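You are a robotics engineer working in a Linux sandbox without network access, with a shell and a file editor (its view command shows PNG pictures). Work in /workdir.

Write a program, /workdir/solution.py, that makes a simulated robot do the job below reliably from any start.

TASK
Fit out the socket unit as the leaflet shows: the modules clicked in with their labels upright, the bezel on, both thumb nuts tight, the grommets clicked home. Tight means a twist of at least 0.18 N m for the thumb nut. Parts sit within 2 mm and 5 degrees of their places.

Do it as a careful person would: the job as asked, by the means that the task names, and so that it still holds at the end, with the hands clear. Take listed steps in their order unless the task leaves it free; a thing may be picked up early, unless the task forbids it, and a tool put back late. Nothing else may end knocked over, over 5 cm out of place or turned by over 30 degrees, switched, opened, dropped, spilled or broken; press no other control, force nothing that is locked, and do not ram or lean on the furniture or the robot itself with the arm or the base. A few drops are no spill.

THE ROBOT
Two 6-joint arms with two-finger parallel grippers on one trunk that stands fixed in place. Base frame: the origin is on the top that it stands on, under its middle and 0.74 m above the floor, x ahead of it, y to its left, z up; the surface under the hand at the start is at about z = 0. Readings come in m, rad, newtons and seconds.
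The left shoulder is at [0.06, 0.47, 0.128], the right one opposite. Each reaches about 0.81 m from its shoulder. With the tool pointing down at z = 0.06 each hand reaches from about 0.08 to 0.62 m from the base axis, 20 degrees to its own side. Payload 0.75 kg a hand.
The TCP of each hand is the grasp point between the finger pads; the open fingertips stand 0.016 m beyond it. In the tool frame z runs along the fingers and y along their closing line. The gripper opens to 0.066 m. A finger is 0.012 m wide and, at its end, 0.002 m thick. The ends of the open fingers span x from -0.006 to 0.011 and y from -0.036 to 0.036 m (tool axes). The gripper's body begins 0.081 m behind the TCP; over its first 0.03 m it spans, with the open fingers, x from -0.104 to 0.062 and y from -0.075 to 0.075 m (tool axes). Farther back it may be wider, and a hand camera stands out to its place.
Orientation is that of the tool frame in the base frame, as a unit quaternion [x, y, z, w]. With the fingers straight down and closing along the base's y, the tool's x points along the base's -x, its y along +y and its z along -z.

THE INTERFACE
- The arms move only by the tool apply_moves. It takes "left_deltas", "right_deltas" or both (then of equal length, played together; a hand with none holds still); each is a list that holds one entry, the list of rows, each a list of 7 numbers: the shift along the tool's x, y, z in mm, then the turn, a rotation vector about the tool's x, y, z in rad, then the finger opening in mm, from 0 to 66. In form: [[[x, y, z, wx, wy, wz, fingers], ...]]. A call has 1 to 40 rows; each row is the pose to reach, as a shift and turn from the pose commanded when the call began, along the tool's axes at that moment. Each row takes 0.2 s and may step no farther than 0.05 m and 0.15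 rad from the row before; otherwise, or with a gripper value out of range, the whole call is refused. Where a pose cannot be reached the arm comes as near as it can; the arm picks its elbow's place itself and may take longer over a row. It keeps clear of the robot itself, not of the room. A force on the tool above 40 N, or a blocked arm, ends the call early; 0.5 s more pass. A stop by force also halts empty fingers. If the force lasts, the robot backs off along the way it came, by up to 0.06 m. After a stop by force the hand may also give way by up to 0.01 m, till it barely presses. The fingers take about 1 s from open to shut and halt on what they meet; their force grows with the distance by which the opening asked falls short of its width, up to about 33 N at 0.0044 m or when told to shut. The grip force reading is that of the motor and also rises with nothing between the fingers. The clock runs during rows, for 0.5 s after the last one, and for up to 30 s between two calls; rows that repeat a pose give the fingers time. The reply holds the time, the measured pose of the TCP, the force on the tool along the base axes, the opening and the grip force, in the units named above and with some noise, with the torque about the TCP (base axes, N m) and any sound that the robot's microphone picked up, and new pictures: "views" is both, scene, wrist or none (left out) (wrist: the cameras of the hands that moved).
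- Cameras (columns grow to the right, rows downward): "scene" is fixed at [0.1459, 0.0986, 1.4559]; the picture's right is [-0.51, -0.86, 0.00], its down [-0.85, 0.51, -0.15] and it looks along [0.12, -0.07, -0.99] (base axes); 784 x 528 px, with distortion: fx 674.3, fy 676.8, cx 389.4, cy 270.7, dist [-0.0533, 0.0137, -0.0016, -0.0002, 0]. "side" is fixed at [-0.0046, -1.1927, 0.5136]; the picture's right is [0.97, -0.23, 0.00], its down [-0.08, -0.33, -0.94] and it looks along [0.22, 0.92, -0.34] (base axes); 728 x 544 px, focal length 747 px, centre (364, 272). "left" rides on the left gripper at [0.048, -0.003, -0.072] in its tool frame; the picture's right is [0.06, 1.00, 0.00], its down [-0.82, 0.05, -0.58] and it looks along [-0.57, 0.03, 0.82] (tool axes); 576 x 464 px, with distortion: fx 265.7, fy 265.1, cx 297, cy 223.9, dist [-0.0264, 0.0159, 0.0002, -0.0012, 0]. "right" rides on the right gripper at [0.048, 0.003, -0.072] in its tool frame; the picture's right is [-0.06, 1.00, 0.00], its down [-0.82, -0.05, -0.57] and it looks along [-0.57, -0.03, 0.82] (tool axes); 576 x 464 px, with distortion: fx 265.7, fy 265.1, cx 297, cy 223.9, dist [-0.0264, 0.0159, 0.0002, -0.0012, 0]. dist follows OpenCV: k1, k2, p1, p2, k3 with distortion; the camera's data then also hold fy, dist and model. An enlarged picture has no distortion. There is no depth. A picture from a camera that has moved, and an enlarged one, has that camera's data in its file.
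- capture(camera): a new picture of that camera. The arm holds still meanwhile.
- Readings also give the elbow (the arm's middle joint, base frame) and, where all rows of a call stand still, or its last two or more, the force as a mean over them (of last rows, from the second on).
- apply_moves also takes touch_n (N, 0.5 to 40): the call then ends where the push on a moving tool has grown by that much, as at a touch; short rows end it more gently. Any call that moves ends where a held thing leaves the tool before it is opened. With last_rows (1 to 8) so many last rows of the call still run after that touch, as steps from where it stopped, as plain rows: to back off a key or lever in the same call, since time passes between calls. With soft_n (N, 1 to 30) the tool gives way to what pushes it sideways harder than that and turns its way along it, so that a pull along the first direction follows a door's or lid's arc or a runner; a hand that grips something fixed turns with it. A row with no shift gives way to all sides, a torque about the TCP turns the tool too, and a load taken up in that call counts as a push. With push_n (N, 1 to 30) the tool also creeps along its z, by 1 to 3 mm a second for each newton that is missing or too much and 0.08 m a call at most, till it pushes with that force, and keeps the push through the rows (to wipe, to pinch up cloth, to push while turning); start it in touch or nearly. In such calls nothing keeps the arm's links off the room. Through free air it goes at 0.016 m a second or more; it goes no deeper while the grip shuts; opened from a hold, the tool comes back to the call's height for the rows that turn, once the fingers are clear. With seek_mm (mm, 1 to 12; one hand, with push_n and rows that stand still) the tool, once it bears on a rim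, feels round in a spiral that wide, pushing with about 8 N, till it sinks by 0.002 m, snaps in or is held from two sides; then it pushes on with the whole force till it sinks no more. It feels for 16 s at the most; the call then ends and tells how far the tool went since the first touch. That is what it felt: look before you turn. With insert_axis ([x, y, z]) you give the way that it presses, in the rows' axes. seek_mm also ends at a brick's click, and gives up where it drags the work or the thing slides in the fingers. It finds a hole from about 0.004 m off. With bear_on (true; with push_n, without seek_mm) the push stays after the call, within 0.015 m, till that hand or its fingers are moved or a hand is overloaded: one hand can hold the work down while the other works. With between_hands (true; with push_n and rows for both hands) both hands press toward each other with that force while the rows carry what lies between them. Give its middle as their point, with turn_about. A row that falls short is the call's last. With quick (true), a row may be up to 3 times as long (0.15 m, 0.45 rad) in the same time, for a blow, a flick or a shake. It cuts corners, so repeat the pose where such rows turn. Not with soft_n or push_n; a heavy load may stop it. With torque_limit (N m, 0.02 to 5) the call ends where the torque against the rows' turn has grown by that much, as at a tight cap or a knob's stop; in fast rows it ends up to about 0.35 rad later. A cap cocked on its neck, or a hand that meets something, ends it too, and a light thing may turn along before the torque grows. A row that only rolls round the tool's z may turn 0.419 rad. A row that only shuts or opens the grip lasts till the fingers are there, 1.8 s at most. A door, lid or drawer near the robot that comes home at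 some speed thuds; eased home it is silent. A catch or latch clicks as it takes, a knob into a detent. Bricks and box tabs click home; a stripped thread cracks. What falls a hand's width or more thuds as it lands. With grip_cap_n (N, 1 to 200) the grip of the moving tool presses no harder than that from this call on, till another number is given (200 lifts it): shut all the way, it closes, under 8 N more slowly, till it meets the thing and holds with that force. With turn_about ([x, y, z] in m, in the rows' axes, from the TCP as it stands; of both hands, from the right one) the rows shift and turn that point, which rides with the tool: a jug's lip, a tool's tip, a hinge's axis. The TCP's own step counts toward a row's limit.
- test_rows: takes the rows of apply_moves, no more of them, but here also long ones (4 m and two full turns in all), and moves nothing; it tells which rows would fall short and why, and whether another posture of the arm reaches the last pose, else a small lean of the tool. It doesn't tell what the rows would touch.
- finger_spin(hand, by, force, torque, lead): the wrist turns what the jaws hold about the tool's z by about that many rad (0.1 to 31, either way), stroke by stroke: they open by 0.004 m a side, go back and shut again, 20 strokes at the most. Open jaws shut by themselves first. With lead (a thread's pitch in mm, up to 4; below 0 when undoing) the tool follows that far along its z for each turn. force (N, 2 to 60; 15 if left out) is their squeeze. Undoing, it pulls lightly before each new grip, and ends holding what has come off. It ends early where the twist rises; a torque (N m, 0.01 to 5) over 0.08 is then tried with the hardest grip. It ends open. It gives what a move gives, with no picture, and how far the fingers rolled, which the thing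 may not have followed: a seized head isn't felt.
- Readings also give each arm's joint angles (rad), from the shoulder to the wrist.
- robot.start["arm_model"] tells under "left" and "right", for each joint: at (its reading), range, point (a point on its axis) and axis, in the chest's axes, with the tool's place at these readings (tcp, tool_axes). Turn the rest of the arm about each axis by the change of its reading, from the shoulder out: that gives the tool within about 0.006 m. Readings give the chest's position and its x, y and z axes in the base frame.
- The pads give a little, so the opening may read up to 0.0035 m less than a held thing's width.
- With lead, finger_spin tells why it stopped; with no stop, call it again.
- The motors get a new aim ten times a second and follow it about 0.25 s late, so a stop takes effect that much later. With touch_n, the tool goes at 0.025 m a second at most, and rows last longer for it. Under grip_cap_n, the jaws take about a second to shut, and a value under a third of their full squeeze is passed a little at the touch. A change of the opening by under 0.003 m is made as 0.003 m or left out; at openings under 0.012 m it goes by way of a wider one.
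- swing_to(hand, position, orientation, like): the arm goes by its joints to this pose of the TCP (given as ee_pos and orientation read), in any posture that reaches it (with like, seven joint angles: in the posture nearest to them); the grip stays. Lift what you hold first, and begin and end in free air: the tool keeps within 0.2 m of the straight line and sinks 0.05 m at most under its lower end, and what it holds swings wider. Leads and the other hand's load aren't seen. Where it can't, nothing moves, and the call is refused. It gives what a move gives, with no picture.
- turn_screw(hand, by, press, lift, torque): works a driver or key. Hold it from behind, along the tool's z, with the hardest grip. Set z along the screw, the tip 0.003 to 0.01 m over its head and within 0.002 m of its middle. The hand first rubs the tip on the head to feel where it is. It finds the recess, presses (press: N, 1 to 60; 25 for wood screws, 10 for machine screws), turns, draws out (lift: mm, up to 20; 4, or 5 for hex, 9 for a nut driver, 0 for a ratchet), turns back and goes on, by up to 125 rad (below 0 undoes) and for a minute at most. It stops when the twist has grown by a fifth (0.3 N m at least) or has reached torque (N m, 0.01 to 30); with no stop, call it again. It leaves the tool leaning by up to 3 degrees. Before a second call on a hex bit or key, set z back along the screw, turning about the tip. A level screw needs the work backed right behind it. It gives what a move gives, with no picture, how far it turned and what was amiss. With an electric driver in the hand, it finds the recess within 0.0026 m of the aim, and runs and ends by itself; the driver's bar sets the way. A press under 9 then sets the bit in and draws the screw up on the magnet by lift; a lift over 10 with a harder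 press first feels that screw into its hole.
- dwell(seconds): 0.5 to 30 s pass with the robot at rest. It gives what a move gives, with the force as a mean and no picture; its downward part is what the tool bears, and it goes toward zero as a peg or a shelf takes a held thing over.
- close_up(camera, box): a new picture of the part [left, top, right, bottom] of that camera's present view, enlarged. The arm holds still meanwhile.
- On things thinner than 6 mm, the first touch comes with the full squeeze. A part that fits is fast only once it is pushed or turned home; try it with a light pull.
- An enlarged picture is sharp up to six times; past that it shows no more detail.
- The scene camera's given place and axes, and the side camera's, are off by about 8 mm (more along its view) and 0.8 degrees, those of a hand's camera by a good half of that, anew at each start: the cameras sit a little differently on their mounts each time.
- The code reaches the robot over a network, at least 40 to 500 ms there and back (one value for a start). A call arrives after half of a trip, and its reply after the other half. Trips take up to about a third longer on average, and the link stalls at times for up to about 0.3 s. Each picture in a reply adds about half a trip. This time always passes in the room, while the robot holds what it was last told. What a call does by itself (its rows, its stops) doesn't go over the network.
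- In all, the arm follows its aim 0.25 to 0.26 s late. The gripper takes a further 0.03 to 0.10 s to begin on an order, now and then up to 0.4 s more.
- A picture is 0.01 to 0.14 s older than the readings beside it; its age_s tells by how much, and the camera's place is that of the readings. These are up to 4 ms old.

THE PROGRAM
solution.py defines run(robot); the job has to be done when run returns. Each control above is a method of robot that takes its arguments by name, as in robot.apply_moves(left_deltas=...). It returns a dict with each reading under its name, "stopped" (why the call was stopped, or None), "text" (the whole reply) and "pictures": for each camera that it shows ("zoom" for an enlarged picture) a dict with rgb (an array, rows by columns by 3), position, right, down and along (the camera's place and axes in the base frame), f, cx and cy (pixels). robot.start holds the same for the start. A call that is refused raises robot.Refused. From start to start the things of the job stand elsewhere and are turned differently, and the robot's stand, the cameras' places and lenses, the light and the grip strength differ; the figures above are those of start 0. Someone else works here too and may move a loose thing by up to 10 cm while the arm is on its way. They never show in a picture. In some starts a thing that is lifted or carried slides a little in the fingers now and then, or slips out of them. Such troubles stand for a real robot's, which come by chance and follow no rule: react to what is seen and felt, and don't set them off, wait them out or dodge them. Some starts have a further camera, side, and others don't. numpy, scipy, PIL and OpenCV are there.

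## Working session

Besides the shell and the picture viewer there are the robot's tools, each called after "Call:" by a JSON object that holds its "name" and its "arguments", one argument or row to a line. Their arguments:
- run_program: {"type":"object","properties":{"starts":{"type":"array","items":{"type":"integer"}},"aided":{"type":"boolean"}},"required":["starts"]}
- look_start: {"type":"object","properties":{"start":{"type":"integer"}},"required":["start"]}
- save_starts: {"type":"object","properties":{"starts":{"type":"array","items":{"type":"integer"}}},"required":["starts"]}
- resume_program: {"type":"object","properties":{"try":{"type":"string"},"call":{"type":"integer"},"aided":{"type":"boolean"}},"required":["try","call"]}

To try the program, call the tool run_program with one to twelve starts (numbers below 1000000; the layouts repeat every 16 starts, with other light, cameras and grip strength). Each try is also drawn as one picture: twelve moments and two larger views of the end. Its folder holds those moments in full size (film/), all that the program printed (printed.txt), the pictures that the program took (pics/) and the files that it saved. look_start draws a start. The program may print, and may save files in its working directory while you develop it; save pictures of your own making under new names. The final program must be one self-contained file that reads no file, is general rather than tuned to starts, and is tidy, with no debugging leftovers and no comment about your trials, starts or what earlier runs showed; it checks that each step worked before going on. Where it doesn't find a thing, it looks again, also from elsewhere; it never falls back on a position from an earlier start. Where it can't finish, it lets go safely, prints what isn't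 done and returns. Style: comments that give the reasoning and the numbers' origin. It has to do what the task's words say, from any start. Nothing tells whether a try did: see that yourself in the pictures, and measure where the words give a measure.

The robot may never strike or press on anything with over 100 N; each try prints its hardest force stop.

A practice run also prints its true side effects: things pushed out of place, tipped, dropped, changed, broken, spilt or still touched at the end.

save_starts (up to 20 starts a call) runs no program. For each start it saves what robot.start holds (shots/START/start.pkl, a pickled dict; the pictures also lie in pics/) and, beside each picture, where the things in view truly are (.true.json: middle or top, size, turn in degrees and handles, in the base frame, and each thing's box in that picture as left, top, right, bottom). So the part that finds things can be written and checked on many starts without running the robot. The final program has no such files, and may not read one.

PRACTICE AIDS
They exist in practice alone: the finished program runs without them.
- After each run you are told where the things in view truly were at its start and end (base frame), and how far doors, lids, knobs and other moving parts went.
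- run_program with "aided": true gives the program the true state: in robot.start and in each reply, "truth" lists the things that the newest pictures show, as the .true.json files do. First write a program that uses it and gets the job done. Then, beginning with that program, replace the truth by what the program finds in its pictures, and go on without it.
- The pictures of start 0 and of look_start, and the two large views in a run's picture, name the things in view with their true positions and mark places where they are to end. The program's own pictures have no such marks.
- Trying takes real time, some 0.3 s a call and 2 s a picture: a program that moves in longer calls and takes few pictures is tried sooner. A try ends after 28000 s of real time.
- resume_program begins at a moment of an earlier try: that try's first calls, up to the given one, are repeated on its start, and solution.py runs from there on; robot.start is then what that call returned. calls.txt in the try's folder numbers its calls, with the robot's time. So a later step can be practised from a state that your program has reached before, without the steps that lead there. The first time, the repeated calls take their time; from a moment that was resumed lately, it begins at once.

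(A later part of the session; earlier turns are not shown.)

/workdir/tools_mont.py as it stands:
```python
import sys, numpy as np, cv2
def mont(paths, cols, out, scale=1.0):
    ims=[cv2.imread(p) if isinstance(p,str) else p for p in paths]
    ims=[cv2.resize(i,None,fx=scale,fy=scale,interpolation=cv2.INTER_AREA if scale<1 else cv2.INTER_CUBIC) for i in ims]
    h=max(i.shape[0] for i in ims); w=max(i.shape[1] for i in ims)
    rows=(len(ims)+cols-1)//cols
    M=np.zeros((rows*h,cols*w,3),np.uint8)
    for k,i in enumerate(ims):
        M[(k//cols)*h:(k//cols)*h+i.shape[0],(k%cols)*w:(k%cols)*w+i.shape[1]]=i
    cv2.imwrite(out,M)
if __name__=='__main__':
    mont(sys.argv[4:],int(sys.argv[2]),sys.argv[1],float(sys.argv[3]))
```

Call:
{"name": "run_program", "arguments": {
  "starts": [79,80,85,91,82,84,86,88],
  "aided": true
}}

```text
start 79: the program ran to its end; ended at 2472 s after 1420 calls; force stops 0; side effects: none; picture: runs/046_start79/film.png
truly, at the start (base frame, m): socket unit housing middle [0.175, 0.0, 0.033], turned -90.0 degrees; bezel middle [0.343, 0.025, 0.019], turned -98.0 degrees; mains socket module middle [0.038, 0.175, 0.02], turned 151.0 degrees; mains socket module middle [0.219, 0.311, 0.02], turned 94.0 degrees; switch module middle [0.382, 0.273, 0.02], turned 157.0 degrees; charging module middle [0.314, -0.268, 0.011], turned 22.0 degrees; laptop module middle [0.38, -0.191, 0.011], turned 157.0 degrees; video module middle [0.286, 0.297, 0.011], turned -161.0 degrees; network module middle [0.076, -0.337, 0.011], turned -69.0 degrees; network module middle [0.231, -0.352, 0.011], turned 138.0 degrees; audio module middle [0.144, -0.243, 0.011], turned -100.0 degrees; thumb nut middle [0.078, -0.104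, 0.007], turned -76.0 degrees; cable grommet middle [0.213, 0.223, 0.014], turned -112.0 degrees; thumb nut middle [0.41, -0.273, 0.007], turned -17.0 degrees; cable grommet middle [0.424, 0.373, 0.014], turned 114.0 degrees; bezel rest middle [0.343, 0.025, 0.007], turned -98.0 degrees
truly, at the end (base frame, m): socket unit housing middle [0.175, 0.001, 0.033], turned -90.0 degrees; bezel middle [0.174, 0.0, 0.05], turned -90.0 degrees; mains socket module middle [0.198, 0.047, 0.035], turned 90.0 degrees; mains socket module middle [0.198, 0.001, 0.035], turned 90.0 degrees; switch module middle [0.198, -0.045, 0.035], turned -90.0 degrees; charging module middle [0.151, 0.058, 0.035], turned -90.0 degrees; laptop module middle [0.151, 0.035, 0.035], turned -90.0 degrees; video module middle [0.151, 0.012, 0.035], turned -90.0 degrees; network module middle [0.151, -0.011, 0.035], turned -90.0 degrees; network module middle [0.151, -0.034, 0.035], turned -90.0 degrees; audio module middle [0.151, -0.057, 0.035], turned -90.0 degrees; thumb nut middle [0.143, 0.101, 0.061], turned 40.0 degrees; cable grommet middle [0.2, 0.101, 0.049], turned -107.0 degrees; thumb nut middle [0.144, -0.099, 0.061], turned -67.0 degrees; cable grommet middle [0.201, -0.099, 0.049], turned 55.0 degrees
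+44 +89 +63 +113 +146 +69 +83 +75 +89 +100 +178 +121 +50 +82

start 80: the program ran to its end; ended at 2206 s after 1263 calls; force stops 0; side effects: none; picture: runs/046_start80/film.png
truly, at the start (base frame, m): socket unit housing middle [0.206, -0.048, 0.033], turned 140.0 degrees; bezel middle [0.458, 0.002, 0.019], turned -80.0 degrees; mains socket module middle [0.275, 0.257, 0.02], turned -133.0 degrees; mains socket module middle [0.38, 0.399, 0.02], turned -104.0 degrees; switch module middle [0.354, 0.245, 0.02], turned 59.0 degrees; charging module middle [0.387, -0.336, 0.011], turned -89.0 degrees; laptop module middle [0.476, -0.189, 0.011], turned 85.0 degrees; video module middle [0.458, 0.206, 0.011], turned -99.0 degrees; network module middle [0.241, -0.355, 0.011], turned 166.0 degrees; network module middle [0.248, -0.265, 0.011], turned -1.0 degrees; audio module middle [0.463, -0.319, 0.011], turned -67.0 degrees; thumb nut middle [0.127, -0.274, 0.007], turned 79.0 degrees; cable grommet middle [0.527, 0.295, 0.014], turned -19.0 degrees; thumb nut middle [0.42, -0.388, 0.007], turned 173.0 degrees; cable grommet middle [0.294, 0.121, 0.014], turned 79.0 degrees; bezel rest middle [0.458, 0.002, 0.007], turned -80.0 degrees
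truly, at the end (base frame, m): socket unit housing middle [0.206, -0.049, 0.033], turned 140.0 degrees; bezel middle [0.206, -0.049, 0.05], turned 140.0 degrees; mains socket module middle [0.226, -0.096, 0.035], turned 140.0 degrees; mains socket module middle [0.191, -0.067, 0.035], turned -40.0 degrees; switch module middle [0.156, -0.037, 0.035], turned 140.0 degrees; charging module middle [0.265, -0.068, 0.035], turned 140.0 degrees; laptop module middle [0.248, -0.053, 0.035], turned 140.0 degrees; video module middle [0.23, -0.038, 0.035], turned 140.0 degrees; network module middle [0.213, -0.023, 0.035], turned 140.0 degrees; network module middle [0.195, -0.009, 0.035], turned 140.0 degrees; audio module middle [0.177, 0.006, 0.035], turned 140.0 degrees; thumb nut middle [0.303, -0.089, 0.061], turned -4.0 degrees; cable grommet middle [0.113, -0.004, 0.049], turned -91.0 degrees; thumb nut middle [0.15, 0.039, 0.061], turned -127.0 degrees; cable grommet middle [0.266, -0.133, 0.049], turned 68.0 degrees
+54 +75 +55 +122 +70 +79 +71 +133 +137 +47 +112 +104 +46 +43

start 85: the program ran to its end; ended at 2309 s after 1360 calls; force stops 2, the hardest at 42 N; side effects: none; picture: runs/046_start85/film.png
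truly, at the start (base frame, m): socket unit housing middle [0.171, -0.148, 0.033], turned 85.0 degrees; bezel middle [0.456, -0.051, 0.019], turned -89.0 degrees; mains socket module middle [0.462, 0.365, 0.02], turned 78.0 degrees; mains socket module middle [0.227, 0.238, 0.02], turned -173.0 degrees; switch module middle [0.207, 0.084, 0.02], turned -44.0 degrees; charging module middle [0.301, -0.266, 0.011], turned 26.0 degrees; laptop module middle [0.174, -0.351, 0.011], turned -137.0 degrees; video module middle [0.451, 0.183, 0.011], turned 171.0 degrees; network module middle [0.55, -0.228, 0.011], turned -53.0 degrees; network module middle [0.318, -0.156, 0.011], turned -144.0 degrees; audio module middle [0.309, -0.021, 0.011], turned 100.0 degrees; thumb nut middle [0.353, -0.42, 0.007], turned -24.0 degrees; cable grommet middle [0.316, 0.04, 0.014], turned 52.0 degrees; thumb nut middle [0.51, -0.307, 0.007], turned -19.0 degrees; cable grommet middle [0.294, 0.125, 0.014], turned -3.0 degrees; bezel rest middle [0.456, -0.051, 0.007], turned -89.0 degrees
truly, at the end (base frame, m): socket unit housing middle [0.17, -0.149, 0.033], turned 85.0 degrees; bezel middle [0.171, -0.148, 0.05], turned 85.0 degrees; mains socket module middle [0.147, -0.147, 0.035], turned -95.0 degrees; mains socket module middle [0.143, -0.193, 0.035], turned 85.0 degrees; switch module middle [0.151, -0.101, 0.035], turned 85.0 degrees; charging module middle [0.188, -0.208, 0.035], turned 85.0 degrees; laptop module middle [0.19, -0.186, 0.035], turned 85.0 degrees; video module middle [0.193, -0.163, 0.035], turned 85.0 degrees; network module middle [0.195, -0.14, 0.035], turned 85.0 degrees; network module middle [0.197, -0.117, 0.035], turned 85.0 degrees; audio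 module middle [0.199, -0.094, 0.035], turned 85.0 degrees; thumb nut middle [0.192, -0.251, 0.061], turned 14.0 degrees; cable grommet middle [0.135, -0.246, 0.049], turned 5.0 degrees; thumb nut middle [0.21, -0.052, 0.061], turned -78.0 degrees; cable grommet middle [0.153, -0.047, 0.049], turned -52.0 degrees
+59 +118 +75 +84 +121 +90 +103 +72 +72 +42 +93 +108 +153 +56

start 91: the program ran to its end; ended at 2576 s after 1202 calls; force stops 0; side effects: none; picture: runs/046_start91/film.png
truly, at the start (base frame, m): socket unit housing middle [0.209, 0.077, 0.033], turned -64.0 degrees; bezel middle [0.45, 0.112, 0.019], turned -89.0 degrees; mains socket module middle [0.243, 0.462, 0.02], turned -137.0 degrees; mains socket module middle [0.298, 0.297, 0.02], turned -91.0 degrees; switch module middle [0.37, 0.291, 0.02], turned -86.0 degrees; charging module middle [0.39, -0.066, 0.011], turned 3.0 degrees; laptop module middle [0.228, -0.275, 0.011], turned -77.0 degrees; video module middle [0.261, 0.38, 0.011], turned 15.0 degrees; network module middle [0.46, -0.083, 0.011], turned -168.0 degrees; network module middle [0.233, -0.192, 0.011], turned 64.0 degrees; audio module middle [0.301, -0.296, 0.011], turned -174.0 degrees; thumb nut middle [0.346, -0.137, 0.007], turned 87.0 degrees; cable grommet middle [0.171, 0.28, 0.014], turned -177.0 degrees; thumb nut middle [0.373, -0.227, 0.007], turned -98.0 degrees; cable grommet middle [0.461, 0.487, 0.014], turned 3.0 degrees; bezel rest middle [0.45, 0.112, 0.007], turned -89.0 degrees
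truly, at the end (base frame, m): socket unit housing middle [0.207, 0.077, 0.033], turned -64.0 degrees; bezel middle [0.207, 0.076, 0.05], turned -64.0 degrees; mains socket module middle [0.228, 0.087, 0.035], turned 116.0 degrees; mains socket module middle [0.208, 0.128, 0.035], turned -64.0 degrees; switch module middle [0.248, 0.045, 0.035], turned -64.0 degrees; charging module middle [0.161, 0.118, 0.035], turned -64.0 degrees; laptop module middle [0.171, 0.097, 0.035], turned -64.0 degrees; video module middle [0.181, 0.077, 0.035], turned -64.0 degrees; network module middle [0.191, 0.056, 0.035], turned -64.0 degrees; network module middle [0.201, 0.035, 0.035], turned -64.0 degrees; audio module middle [0.211, 0.015, 0.035], turned -64.0 degrees; thumb nut middle [0.223, -0.027, 0.061], turned 62.0 degrees; cable grommet middle [0.187, 0.178, 0.049], turned 168.0 degrees; thumb nut middle [0.136, 0.153, 0.061], turned 169.0 degrees; cable grommet middle [0.274, -0.002, 0.049], turned -48.0 degrees
+42 +52 +45 +79 +73 +72 +91 +89 +75 +44 +137 +99 +50 +136

start 82: the program ran to its end; ended at 2993 s after 1419 calls; force stops 1, the hardest at 40 N; side effects: none; picture: runs/046_start82/film.png
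truly, at the start (base frame, m): socket unit housing middle [0.164, 0.053, 0.033], turned 76.0 degrees; bezel middle [0.424, 0.091, 0.019], turned -93.0 degrees; mains socket module middle [0.47, 0.398, 0.02], turned -162.0 degrees; mains socket module middle [0.115, 0.269, 0.02], turned -70.0 degrees; switch module middle [0.343, 0.307, 0.02], turned -9.0 degrees; charging module middle [0.368, -0.133, 0.011], turned 59.0 degrees; laptop module middle [0.283, -0.128, 0.011], turned -156.0 degrees; video module middle [0.323, 0.383, 0.011], turned 155.0 degrees; network module middle [0.368, -0.232, 0.011], turned 144.0 degrees; network module middle [0.091, -0.287, 0.011], turned -86.0 degrees; audio module middle [0.089, -0.13, 0.011], turned 22.0 degrees; thumb nut middle [0.281, -0.266, 0.007], turned 41.0 degrees; cable grommet middle [0.493, 0.284, 0.014], turned -70.0 degrees; thumb nut middle [0.337, -0.336, 0.007], turned -133.0 degrees; cable grommet middle [0.273, 0.3, 0.014], turned -32.0 degrees; module carton middle [0.625, 0.48, 0.055], turned -93.0 degrees
truly, at the end (base frame, m): socket unit housing middle [0.164, 0.054, 0.033], turned 76.0 degrees; bezel middle [0.165, 0.053, 0.05], turned 76.0 degrees; mains socket module middle [0.141, 0.06, 0.035], turned 76.0 degrees; mains socket module middle [0.13, 0.015, 0.035], turned -104.0 degrees; switch module middle [0.152, 0.104, 0.035], turned 76.0 degrees; charging module middle [0.173, -0.008, 0.035], turned 76.0 degrees; laptop module middle [0.178, 0.015, 0.035], turned 76.0 degrees; video module middle [0.184, 0.037, 0.035], turned 76.0 degrees; network module middle [0.189, 0.059, 0.035], turned 76.0 degrees; network module middle [0.195, 0.082, 0.035], turned 76.0 degrees; audio module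 middle [0.201, 0.104, 0.035], turned 76.0 degrees; thumb nut middle [0.218, 0.144, 0.061], turned -11.0 degrees; cable grommet middle [0.115, -0.037, 0.049], turned -171.0 degrees; thumb nut middle [0.17, -0.051, 0.061], turned -122.0 degrees; cable grommet middle [0.163, 0.157, 0.049], turned -55.0 degrees
+53 +139 +48 +159 +180 +84 +76 +79 +78 +46 +103 +121 +91 +50

start 84: the program ran to its end; ended at 2695 s after 1329 calls; force stops 0; side effects: none; picture: runs/046_start84/film.png
truly, at the start (base frame, m): socket unit housing middle [0.128, 0.05, 0.033], turned -90.0 degrees; bezel middle [0.406, -0.023, 0.019], turned -83.0 degrees; mains socket module middle [0.056, 0.238, 0.02], turned 152.0 degrees; mains socket module middle [0.244, 0.345, 0.02], turned -175.0 degrees; switch module middle [0.474, 0.185, 0.02], turned 70.0 degrees; charging module middle [0.28, -0.159, 0.011], turned 87.0 degrees; laptop module middle [0.428, -0.401, 0.011], turned 109.0 degrees; video module middle [0.358, 0.208, 0.011], turned -2.0 degrees; network module middle [0.159, -0.325, 0.011], turned -152.0 degrees; network module middle [0.274, 0.049, 0.011], turned 90.0 degrees; audio module middle [0.318, -0.259, 0.011], turned -51.0 degrees; thumb nut middle [0.466, -0.264, 0.007], turned -158.0 degrees; cable grommet middle [0.443, 0.365, 0.014], turned -153.0 degrees; thumb nut middle [0.175, -0.131, 0.007], turned -161.0 degrees; cable grommet middle [0.366, 0.269, 0.014], turned -97.0 degrees; bezel rest middle [0.406, -0.023, 0.007], turned -83.0 degrees
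truly, at the end (base frame, m): socket unit housing middle [0.128, 0.05, 0.033], turned -90.0 degrees; bezel middle [0.128, 0.05, 0.05], turned -90.0 degrees; mains socket module middle [0.152, 0.096, 0.035], turned 90.0 degrees; mains socket module middle [0.152, 0.05, 0.035], turned 90.0 degrees; switch module middle [0.152, 0.004, 0.035], turned -90.0 degrees; charging module middle [0.105, 0.107, 0.035], turned -90.0 degrees; laptop module middle [0.105, 0.084, 0.035], turned -90.0 degrees; video module middle [0.105, 0.061, 0.035], turned -90.0 degrees; network module middle [0.105, 0.038, 0.035], turned -90.0 degrees; network module middle [0.105, 0.015, 0.035], turned -89.0 degrees; audio module middle [0.105, -0.008, 0.035], turned -90.0 degrees; thumb nut middle [0.098, -0.05, 0.061], turned -95.0 degrees; cable grommet middle [0.154, 0.15, 0.049], turned 150.0 degrees; thumb nut middle [0.097, 0.15, 0.061], turned -9.0 degrees; cable grommet middle [0.155, -0.05, 0.049], turned 172.0 degrees
+43 +56 +41 +74 +126 +69 +110 +70 +75 +102 +130 +123 +43 +152

start 86: the program ran to its end; ended at 2670 s after 1435 calls; force stops 0; side effects: none; picture: runs/046_start86/film.png
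truly, at the start (base frame, m): socket unit housing middle [0.195, 0.004, 0.033], turned -109.0 degrees; bezel middle [0.428, 0.084, 0.019], turned -92.0 degrees; mains socket module middle [0.2, 0.31, 0.02], turned -123.0 degrees; mains socket module middle [0.291, 0.321, 0.02], turned -24.0 degrees; switch module middle [0.289, 0.209, 0.02], turned 120.0 degrees; charging module middle [0.149, -0.316, 0.011], turned -72.0 degrees; laptop module middle [0.177, -0.215, 0.011], turned -115.0 degrees; video module middle [0.048, 0.119, 0.011], turned 104.0 degrees; network module middle [0.369, -0.122, 0.011], turned 61.0 degrees; network module middle [0.31, -0.326, 0.011], turned -142.0 degrees; audio module middle [0.49, -0.099, 0.011], turned -84.0 degrees; thumb nut middle [0.251, -0.186, 0.007], turned 72.0 degrees; cable grommet middle [0.395, 0.261, 0.014], turned -150.0 degrees; thumb nut middle [0.375, -0.225, 0.007], turned 137.0 degrees; cable grommet middle [0.29, 0.459, 0.014], turned 29.0 degrees; bezel rest middle [0.428, 0.084, 0.007], turned -92.0 degrees
truly, at the end (base frame, m): socket unit housing middle [0.194, 0.004, 0.033], turned -109.0 degrees; bezel middle [0.195, 0.004, 0.05], turned -109.0 degrees; mains socket module middle [0.232, 0.04, 0.035], turned -109.0 degrees; mains socket module middle [0.217, -0.003, 0.035], turned -109.0 degrees; switch module middle [0.201, -0.047, 0.035], turned -109.0 degrees; charging module middle [0.191, 0.066, 0.035], turned -109.0 degrees; laptop module middle [0.184, 0.045, 0.035], turned -109.0 degrees; video module middle [0.176, 0.023, 0.035], turned -109.0 degrees; network module middle [0.168, 0.001, 0.035], turned -109.0 degrees; network module middle [0.161, -0.02, 0.035], turned -109.0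 degrees; audio module middle [0.153, -0.042, 0.035], turned -109.0 degrees; thumb nut middle [0.198, 0.109, 0.061], turned 76.0 degrees; cable grommet middle [0.186, -0.103, 0.06], turned 170.0 degrees; thumb nut middle [0.132, -0.08, 0.061], turned 173.0 degrees; cable grommet middle [0.252, 0.09, 0.049], turned -8.0 degrees
+45 +40 +47 +120 +91 +94 +106 +65 +128 +46 +119 +97 +41 FAIL274

start 88: the program ran to its end; ended at 2254 s after 1284 calls; force stops 0; side effects: none; picture: runs/046_start88/film.png
truly, at the start (base frame, m): socket unit housing middle [0.21, 0.065, 0.033], turned 89.0 degrees; bezel middle [0.428, 0.01, 0.019], turned -108.0 degrees; mains socket module middle [0.267, 0.436, 0.02], turned 3.0 degrees; mains socket module middle [0.105, 0.273, 0.02], turned -143.0 degrees; switch module middle [0.457, 0.479, 0.02], turned -73.0 degrees; charging module middle [0.167, -0.133, 0.011], turned 12.0 degrees; laptop module middle [0.461, -0.266, 0.011], turned 173.0 degrees; video module middle [0.289, 0.249, 0.011], turned -57.0 degrees; network module middle [0.312, -0.183, 0.011], turned 109.0 degrees; network module middle [0.49, -0.192, 0.011], turned -14.0 degrees; audio module middle [0.219, -0.279, 0.011], turned 49.0 degrees; thumb nut middle [0.239, -0.116, 0.007], turned -133.0 degrees; cable grommet middle [0.455, 0.245, 0.014], turned -6.0 degrees; thumb nut middle [0.403, -0.214, 0.007], turned 36.0 degrees; cable grommet middle [0.391, 0.253, 0.014], turned -62.0 degrees; bezel rest middle [0.428, 0.01, 0.007], turned -108.0 degrees
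truly, at the end (base frame, m): socket unit housing middle [0.209, 0.066, 0.033], turned 89.0 degrees; bezel middle [0.209, 0.067, 0.05], turned 89.0 degrees; mains socket module middle [0.186, 0.066, 0.035], turned -91.0 degrees; mains socket module middle [0.185, 0.02, 0.035], turned -91.0 degrees; switch module middle [0.186, 0.112, 0.035], turned 89.0 degrees; charging module middle [0.232, 0.008, 0.035], turned 90.0 degrees; laptop module middle [0.233, 0.031, 0.035], turned 90.0 degrees; video module middle [0.233, 0.054, 0.035], turned 90.0 degrees; network module middle [0.233, 0.077, 0.035], turned 89.0 degrees; network module middle [0.233, 0.1, 0.035], turned 90.0 degrees; audio module middle [0.233, 0.123, 0.035], turned 90.0 degrees; thumb nut middle [0.241, 0.166, 0.061], turned -155.0 degrees; cable grommet middle [0.182, -0.034, 0.049], turned -74.0 degrees; thumb nut middle [0.239, -0.034, 0.061], turned 50.0 degrees; cable grommet middle [0.184, 0.166, 0.049], turned -86.0 degrees
+60 +52 +97 +110 +93 +89 +137 +78 +97 +46 +101 +120 +44 +41
```

```bash
cd /workdir; grep -h -c JAM runs/046_*/out.txt; grep -h -c LETGO runs/046_*/out.txt; grep -H HOUSING runs/046_*/out.txt; grep -h "Trying anew" runs/046_*/out.txt | sed 's/the [a-z ]* \(module\|nut\|grommet\)/the \1/' | sort | uniq -c | sort -rn; awk '/^second grommet/{f=1} f' runs/046_start86/out.txt | cut -c1-200 | head -90
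```

```text
13
12
11
11
12
11
11
9
1
3
2
2
2
2
1
1
runs/046_start79/out.txt:HOUSING None
runs/046_start79/out.txt:HOUSING None
runs/046_start79/out.txt:HOUSING [188.48  10.51  43.64]
runs/046_start80/out.txt:HOUSING None
runs/046_start80/out.txt:HOUSING None
runs/046_start80/out.txt:HOUSING [198.11 -36.84  29.65]
runs/046_start82/out.txt:HOUSING None
runs/046_start82/out.txt:HOUSING None
runs/046_start82/out.txt:HOUSING [158.21  56.15  25.63]
runs/046_start84/out.txt:HOUSING None
runs/046_start84/out.txt:HOUSING None
runs/046_start84/out.txt:HOUSING [131.94  60.37  59.46]
runs/046_start85/out.txt:HOUSING None
runs/046_start85/out.txt:HOUSING None
runs/046_start85/out.txt:HOUSING [ 174.9  -147.9    51.37]
runs/046_start86/out.txt:HOUSING None
runs/046_start86/out.txt:HOUSING None
runs/046_start86/out.txt:HOUSING [189.22  24.48  33.8 ]
runs/046_start88/out.txt:HOUSING None
runs/046_start88/out.txt:HOUSING None
runs/046_start88/out.txt:HOUSING [212.05  58.66  52.77]
runs/046_start91/out.txt:HOUSING None
runs/046_start91/out.txt:HOUSING None
runs/046_start91/out.txt:HOUSING [206.24  70.38  18.59]
     10 Trying anew: the module met the rim of its place.
      8 Trying anew: the module stands askew in its bay.
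      4 Trying anew: the grommet isn't in its place.
      3 Trying anew: the left arm fell short of its goal.
      2 Trying anew: the grommet met the rim of its place.
      1 Trying anew: the nut can't be taken.
      1 Trying anew: the module.
      1 Trying anew: the module isn't where it was.
      1 Trying anew: the module isn't in its place.
      1 Trying anew: something has been moved.
second grommet left 4 12 None
    311 measure_housing housing 0.70 [ 0.4  -0.5  -0.37 -0.23  0.87 -0.14]
    312 inspect 0.72 [-0.03  0.09  0.11  0.19  0.22 -0.  ]
    313 track_housing 0.73 [-0.39  0.09  0.33  0.13 -0.06  0.41]
   lined 0.033 0.0003
    314 inspect 0.74 [-0.03  0.07  0.09  0.22  0.49 -0.  ]
    315 track_housing 0.76 [-0.43  0.44  0.22  0.14 -0.03  0.16]
   lined 0.023 0.0007
JAM second grommet [2.61 2.68]
   lower 0.012 [  2.21  -1.34  19.26 -10.5   -3.6    7.5 ] [ 1.6 -5.2 13.5]
   seek [-1.23 -0.8  17.62] [ 1.1 -4.1 -0.9] 
LETGO second grommet the second grommet met the rim of its place call 1185
    316 measure_housing housing 0.59 [ 1.28  0.28  0.87  0.44  0.56 -0.27]
    317 track_housing 0.58 [ 1.17  0.3   0.78  0.43  0.45 -0.29]
    318 proud 0.00 [  2.08   1.58 -14.22  -8.34   0.66   0.11]
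    319 proud 0.16 [ 1.14  0.99 -7.77 -0.14  0.51  0.01]
    320 proud 0.19 [ 0.82  0.97 -4.63  0.11 -0.95 -0.01]
    321 proud 0.21 [-1.53 -1.99 10.8   1.53 -0.43 -0.02]
   proud [  0.   -14.22   0.16  -2.27   0.19   6.37   0.21  27.3 ]
Trying anew: the second grommet isn't in its place.
    322 lying second grommet 0.48 [ -86.37 -181.52   16.95]
    323 lying second grommet 0.48 [ -56.06 -133.76   16.91]
    324 lying second grommet 0.49 [ -86.71 -187.1    16.96]
    325 lying second grommet 0.49 [ -55.93 -132.36   16.89]
    326 lying second grommet 0.49 [ -86.52 -183.07   16.95]
    327 lying second grommet 0.48 [ -55.82 -130.14   16.9 ]
    328 askew second grommet 0.75 [ 184.29 -102.89   57.65]
    329 askew second grommet 0.50 [193.6  -65.97 123.15]
    330 askew second grommet 0.62 [195.04 -60.15  72.87]
    331 second_look second grommet 0.23 [ 3.72  8.57  0.41 -4.33  6.88 -5.77]
    332 askew second grommet 0.42 [195.1  -89.47  74.07]
    333 askew second grommet 0.59 [220.86 -27.28  95.88]
    334 askew second grommet 0.34 [226.99  65.36  74.13]
    335 askew second grommet 0.55 [23.47  9.78 33.03]
    336 askew second grommet 0.56 [172.05 -68.96  92.99]
    337 askew second grommet 0.65 [ 185.84 -115.39   72.54]
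    338 askew second grommet 0.37 [355.43 100.57  11.01 141.61  73.8  -17.97]
    339 second_look second grommet 0.33 [ 0.39 14.57 -4.7   2.54  1.01  0.05]
    340 askew second grommet 0.52 [ 70.49   6.22 101.73]
    341 askew second grommet 0.51 [216.48 -33.43 110.  ]
    342 askew second grommet 0.40 [22.83 16.42 60.91]
    343 askew second grommet 0.41 [198.68 -76.19  64.99]
    344 askew second grommet 0.41 [205.59 -71.04  74.78]
    345 askew second grommet 0.46 [255.11 101.86  78.76]
    346 askew second grommet 0.53 [-25.42 -20.25  45.92]
    347 askew second grommet 0.49 [ 148.99 -170.01   27.93]
    348 askew second grommet 0.37 [  93.29 -331.7    68.99]
    349 askew second grommet 0.38 [  38.41 -330.55   68.03]
    350 askew second grommet 0.61 [  79.73 -354.72   33.23]
    351 askew second grommet 0.50 [ 19.21 -56.58 109.78]
    352 askew second grommet 0.57 [176.33 -63.7   82.11]
    353 askew second grommet 0.74 [ 184.09 -103.6    59.8 ]
    354 askew second grommet 0.38 [ -34.23 -391.06   36.35]
    355 askew second grommet 0.44 [  25.26 -312.27   82.32]
    356 askew second grommet 0.54 [171.98 -48.58 105.91]
    357 askew second grommet 0.46 [ -46.98 -398.02   30.88]
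    358 askew second grommet 0.43 [221.34 111.45  95.98]
    359 askew second grommet 0.62 [26.33 94.73 93.15]
    360 askew second grommet 0.45 [16.54  5.66 49.55]
    361 askew second grommet 0.61 [ 25.56  99.5  120.68]
    362 askew second grommet 0.49 [ -10.89 -415.65   37.27]
    363 askew second grommet 0.38 [ 529.97 -135.14   75.56]
    364 askew second grommet 0.40 [ 320.58 -533.17   20.72]
    365 askew second grommet 0.45 [230.87  94.09  88.01]
    366 askew second grommet 0.52 [180.43 -35.01  71.78]
    367 askew second grommet 0.62 [ 9.63 62.84 94.04]
    368 askew second grommet 0.46 [ -34.39 -365.74   39.  ]
    369 askew second grommet 0.44 [ -16.15 -441.15   29.06]
    370 askew second grommet 0.38 [542.44   8.15  25.66]
    371 askew second grommet 0.39 [ 537.7  -151.61   83.19]
    372 askew second grommet 0.48 [548.83 -56.38  56.31]
    373 askew second grommet 0.59 [  59.78 -350.62   94.82]
    374 askew second grommet 0.45 [ 119.31 -421.79   41.53]
    375 askew second grommet 0.45 [  65.07 -363.16   32.44]
    376 askew second grommet 0.47 [ -93.54 -422.88   11.47]
    377 askew second grommet 0.41 [ 196.68 -122.29   82.87]
    378 askew second grommet 0.29 [252.52  60.74  71.81]
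    379 askew second grommet 0.65 [215.54 -67.12  73.35]
    380 askew second grommet 0.70 [  1.71   3.19   0.44 -53.96  18.51  46.75]
    381 askew second grommet 0.00 [ 17.88 194.91   0.89  63.16  -5.62 -47.48]
    382 second_look second grommet 0.00 [0. 0. 0. 0. 0. 0.]
    383 askew second grommet 0.34 [ 154.74 -458.14  116.36]
    384 askew second grommet 0.36 [  70.09 -388.75   89.67]
    385 askew second grommet 0.47 [ 142.14 -477.03   32.86]
    386 askew second grommet 0.51 [  97.82 -385.47   86.83]
    387 askew second grommet 0.52 [ 153.97 -438.04   62.85]
    388 askew second grommet 0.48 [ 547.8  -151.55   61.73]
The second grommet wasn't found.
== second grommet False call 1432 t=2656 wall=1373 cpu=233
```

View /workdir/runs/046_start86/film.png

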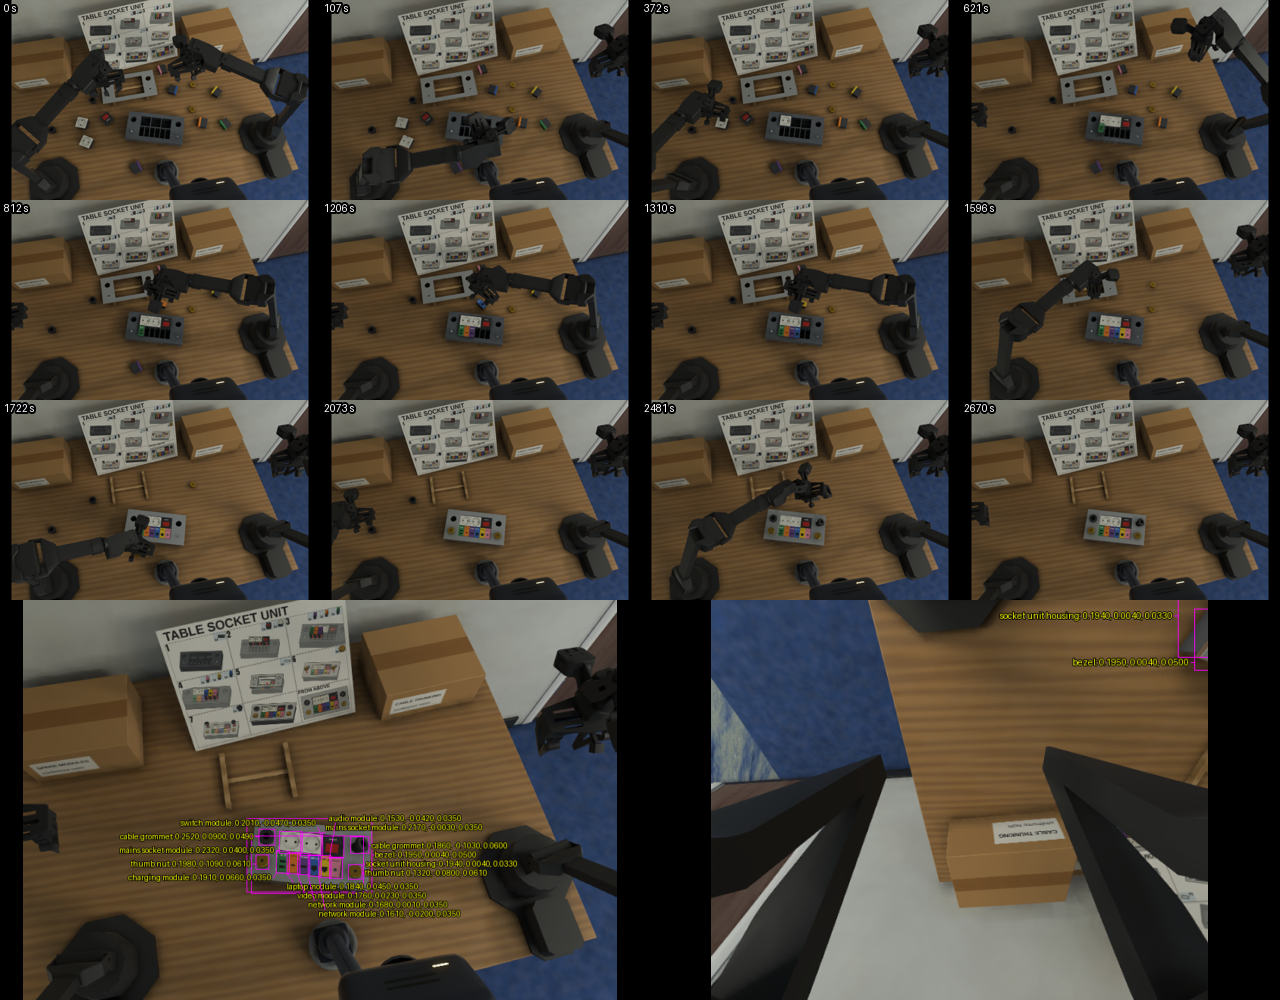

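```bash
cd /workdir; r=runs/046_start86; ls $r/pics | head -30; python tools_mont.py tmp/m.png 4 1 $r/dbg321.jpg $r/dbg328.jpg $r/dbg331.jpg $r/dbg337.jpg $r/dbg339.jpg $r/dbg353.jpg $r/dbg379.jpg $r/dbg380.jpg; grep -n "Trying anew: the module\.\|fell short\|can't be taken" runs/046_*/out.txt | cut -c1-200; grep -h "Trying anew" runs/046_*/out.txt | grep -v "rim\|askew\|isn't\|short\|moved\|taken"
```

```text
000_left.json
000_left.png
000_right.json
000_right.png
000_scene.json
000_scene.png
000_side.json
000_side.png
003_scene.json
003_scene.png
008_left.json
008_left.png
016_right.json
016_right.png
020_scene.json
020_scene.png
021_zoom.json
021_zoom.png
029_left.json
029_left.png
033_left.json
033_left.png
040_zoom.json
040_zoom.png
045_zoom.json
045_zoom.png
051_zoom.json
051_zoom.png
056_zoom.json
056_zoom.png
runs/046_start79/out.txt:529:Trying anew: the first thumb nut can't be taken.
runs/046_start80/out.txt:87:Trying anew: the left arm fell short of its goal.
runs/046_start82/out.txt:444:Trying anew: the left arm fell short of its goal.
runs/046_start88/out.txt:336:Trying anew: the left arm fell short of its goal.
Trying anew: the fingers missed the switch module.
```

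View /workdir/tmp/m.png

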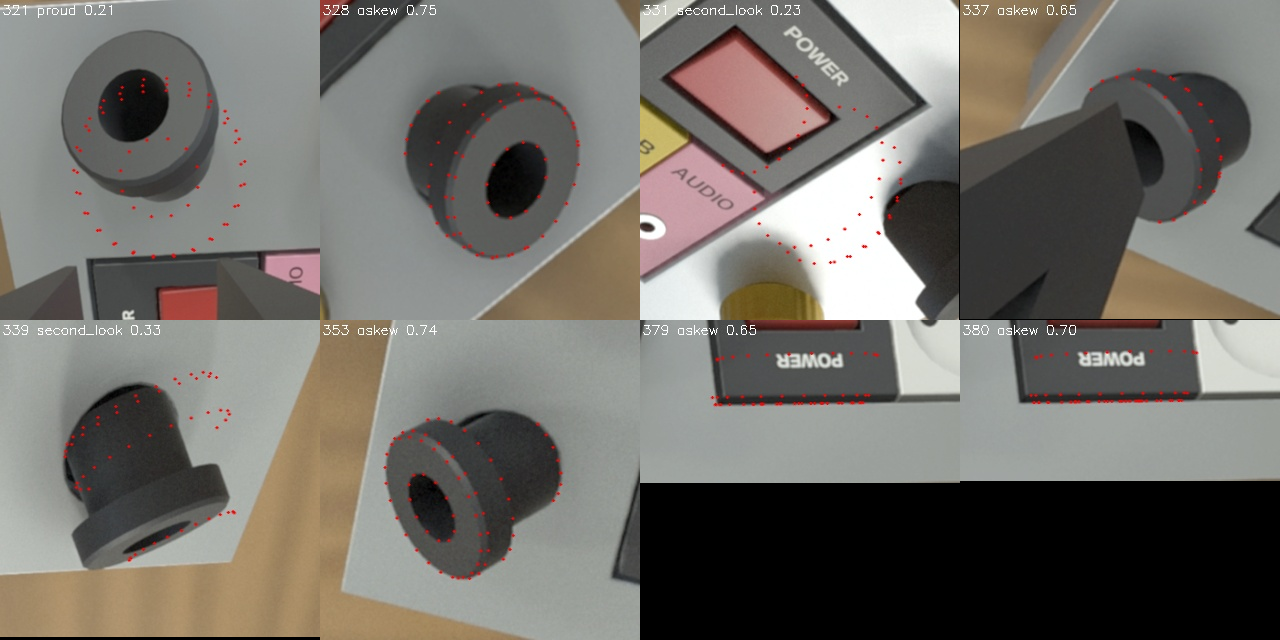

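```bash
cd /workdir; python tools_mont.py tmp/m.png 2 1 runs/046_start86/pics/008_left.png runs/046_start86/pics/016_right.png runs/046_start85/pics/00[5-9]_left.png runs/046_start85/pics/01[3-9]_right.png; for s in 80 82 88; do grep -B6 -A3 "fell short" runs/046_start$s/out.txt | cut -c1-160; echo; done; grep -B22 -A3 "can't be taken" runs/046_start79/out.txt | cut -c1-160
```

```text
JAM second mains module [ 2.01 -1.71]
   lower 0.022 [-1.44  0.37 28.4  -0.8   0.74 -4.72] [ 1.1 -6.1 14.1]
   seek [-1.85  1.97 15.41] [-1.2  3.3 -4.7] 
   lower 0.0114 [-0.83  0.78 15.21 -0.92  0.82 -0.61] [-5.7 17.9  1.8]
    52 inspect 0.65 [-0.16  0.07 -0.03 -0.02 -0.45  0.01]
   in 15.3989
Trying anew: the left arm fell short of its goal.
    53 measure_housing housing 0.70 [ 1.28 -0.51 -0.34 -0.32  0.44  0.01]
    54 proud 0.41 [ 0.51 -0.35  5.69  1.02 -1.5  -0.21]
    55 proud 0.60 [-0.04 -0.42 10.83 -0.42 -0.96 -0.52]

    246 measure yellow network module 0.72 [-0.09 -0.71 -1.06  0.12 -0.33 -0.22]
    247 lying yellow network module 0.72 [-0.09 -0.71 -1.05  0.12 -0.33 -0.22]
   face yellow network module 5.3475 4.0478
    248 measure yellow network module 0.76 [-0.52  0.04 -0.22  0.03  0.02  0.01]
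   face yellow network module 3.9752 5.253
   grip 0.0438 0.0448
Trying anew: the left arm fell short of its goal.
yellow network module left 1 0 None
    249 measure_housing housing 0.65 [ 0.32 -0.33 -0.14 -0.31 -0.06  0.01]
    250 inspect 0.77 [ 0.06 -0.21 -1.31  0.53 -0.28 -0.22]

   face blue network module 5.1184 4.1486
    179 measure blue network module 0.70 [ 1.05  0.04 -0.16 -0.22  0.36  0.03]
    180 lying blue network module 0.70 [   1.07    0.03   -0.2    -0.25    0.13 -179.95]
    181 lying blue network module 0.48 [   9.05  -14.38   -7.27   61.23 -106.83  129.72]
   face blue network module 4.0708 5.1399
   grip 0.0212 0.0223
Trying anew: the left arm fell short of its goal.
blue network module left 40 0 None
    182 measure_housing housing 0.75 [-0.05  0.1   0.52 -0.11 -0.02 -0.31]
    183 inspect 0.77 [-1.37  0.07  3.69 -0.15  0.19  0.27]

   in 8.7452
    269 measure_housing housing 0.69 [ 0.53  0.42 -0.   -0.04  0.46  0.3 ]
    270 proud 0.81 [-0.89 -0.38 -0.02  0.19 -0.49 -0.15]
    271 proud 0.81 [-0.89 -0.38 -5.51  0.18 -0.49 -0.15]
    272 proud 0.78 [ -1.01  -0.37 -11.11   0.2   -0.67  -0.12]
    273 proud 0.26 [  0.01   0.63 -11.46   2.07  -2.48  -0.67]
   proud [ 0.81 -0.02  0.81 -0.01  0.78 -0.11  0.26  5.04]
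    274 measure_housing housing 0.62 [ 0.14  0.12 -0.03  0.01  0.03  0.04]
    275 proud 0.80 [-0.7  -0.4  -0.04  0.21 -0.69 -0.15]
    276 proud 0.80 [-0.7  -0.39 -5.54  0.2  -0.69 -0.15]
    277 proud 0.77 [ -0.76  -0.28 -11.09   0.17  -0.78  -0.14]
    278 proud 0.28 [  0.16   0.93 -11.72   1.87  -2.52  -0.47]
   proud [ 0.8  -0.04  0.8  -0.04  0.77 -0.09  0.28  4.78]
== bezel True call 987 t=1699 wall=902 cpu=131
    279 measure first thumb nut 0.76 [ 1.45 -0.16 -1.9   0.05 -0.02  7.95]
   face first thumb nut 0.0 1.0
    280 measure first thumb nut 0.79 [-1.09  0.72  1.53 -0.11 -0.1  -4.01]
   face first thumb nut 0.0 1.0
    281 measure first thumb nut 0.76 [ 1.27 -0.81 -1.63  0.1   0.07  3.94]
   face first thumb nut 0.0 1.0
    282 measure first thumb nut 0.79 [-1.28  1.11  1.66 -0.07 -0.02  4.  ]
   face first thumb nut 0.0 1.0
Trying anew: the first thumb nut can't be taken.
    283 measure first thumb nut 0.69 [ 1.12 -1.16 -1.63 -0.01  0.2   4.  ]
    284 lying first thumb nut 0.68 [  1.13  -1.15  -1.65  -0.03   0.19 -14.8 ]
    285 lying first thumb nut 0.47 [  -5.08   -6.95   -8.76   95.98   59.47 -107.89]
```

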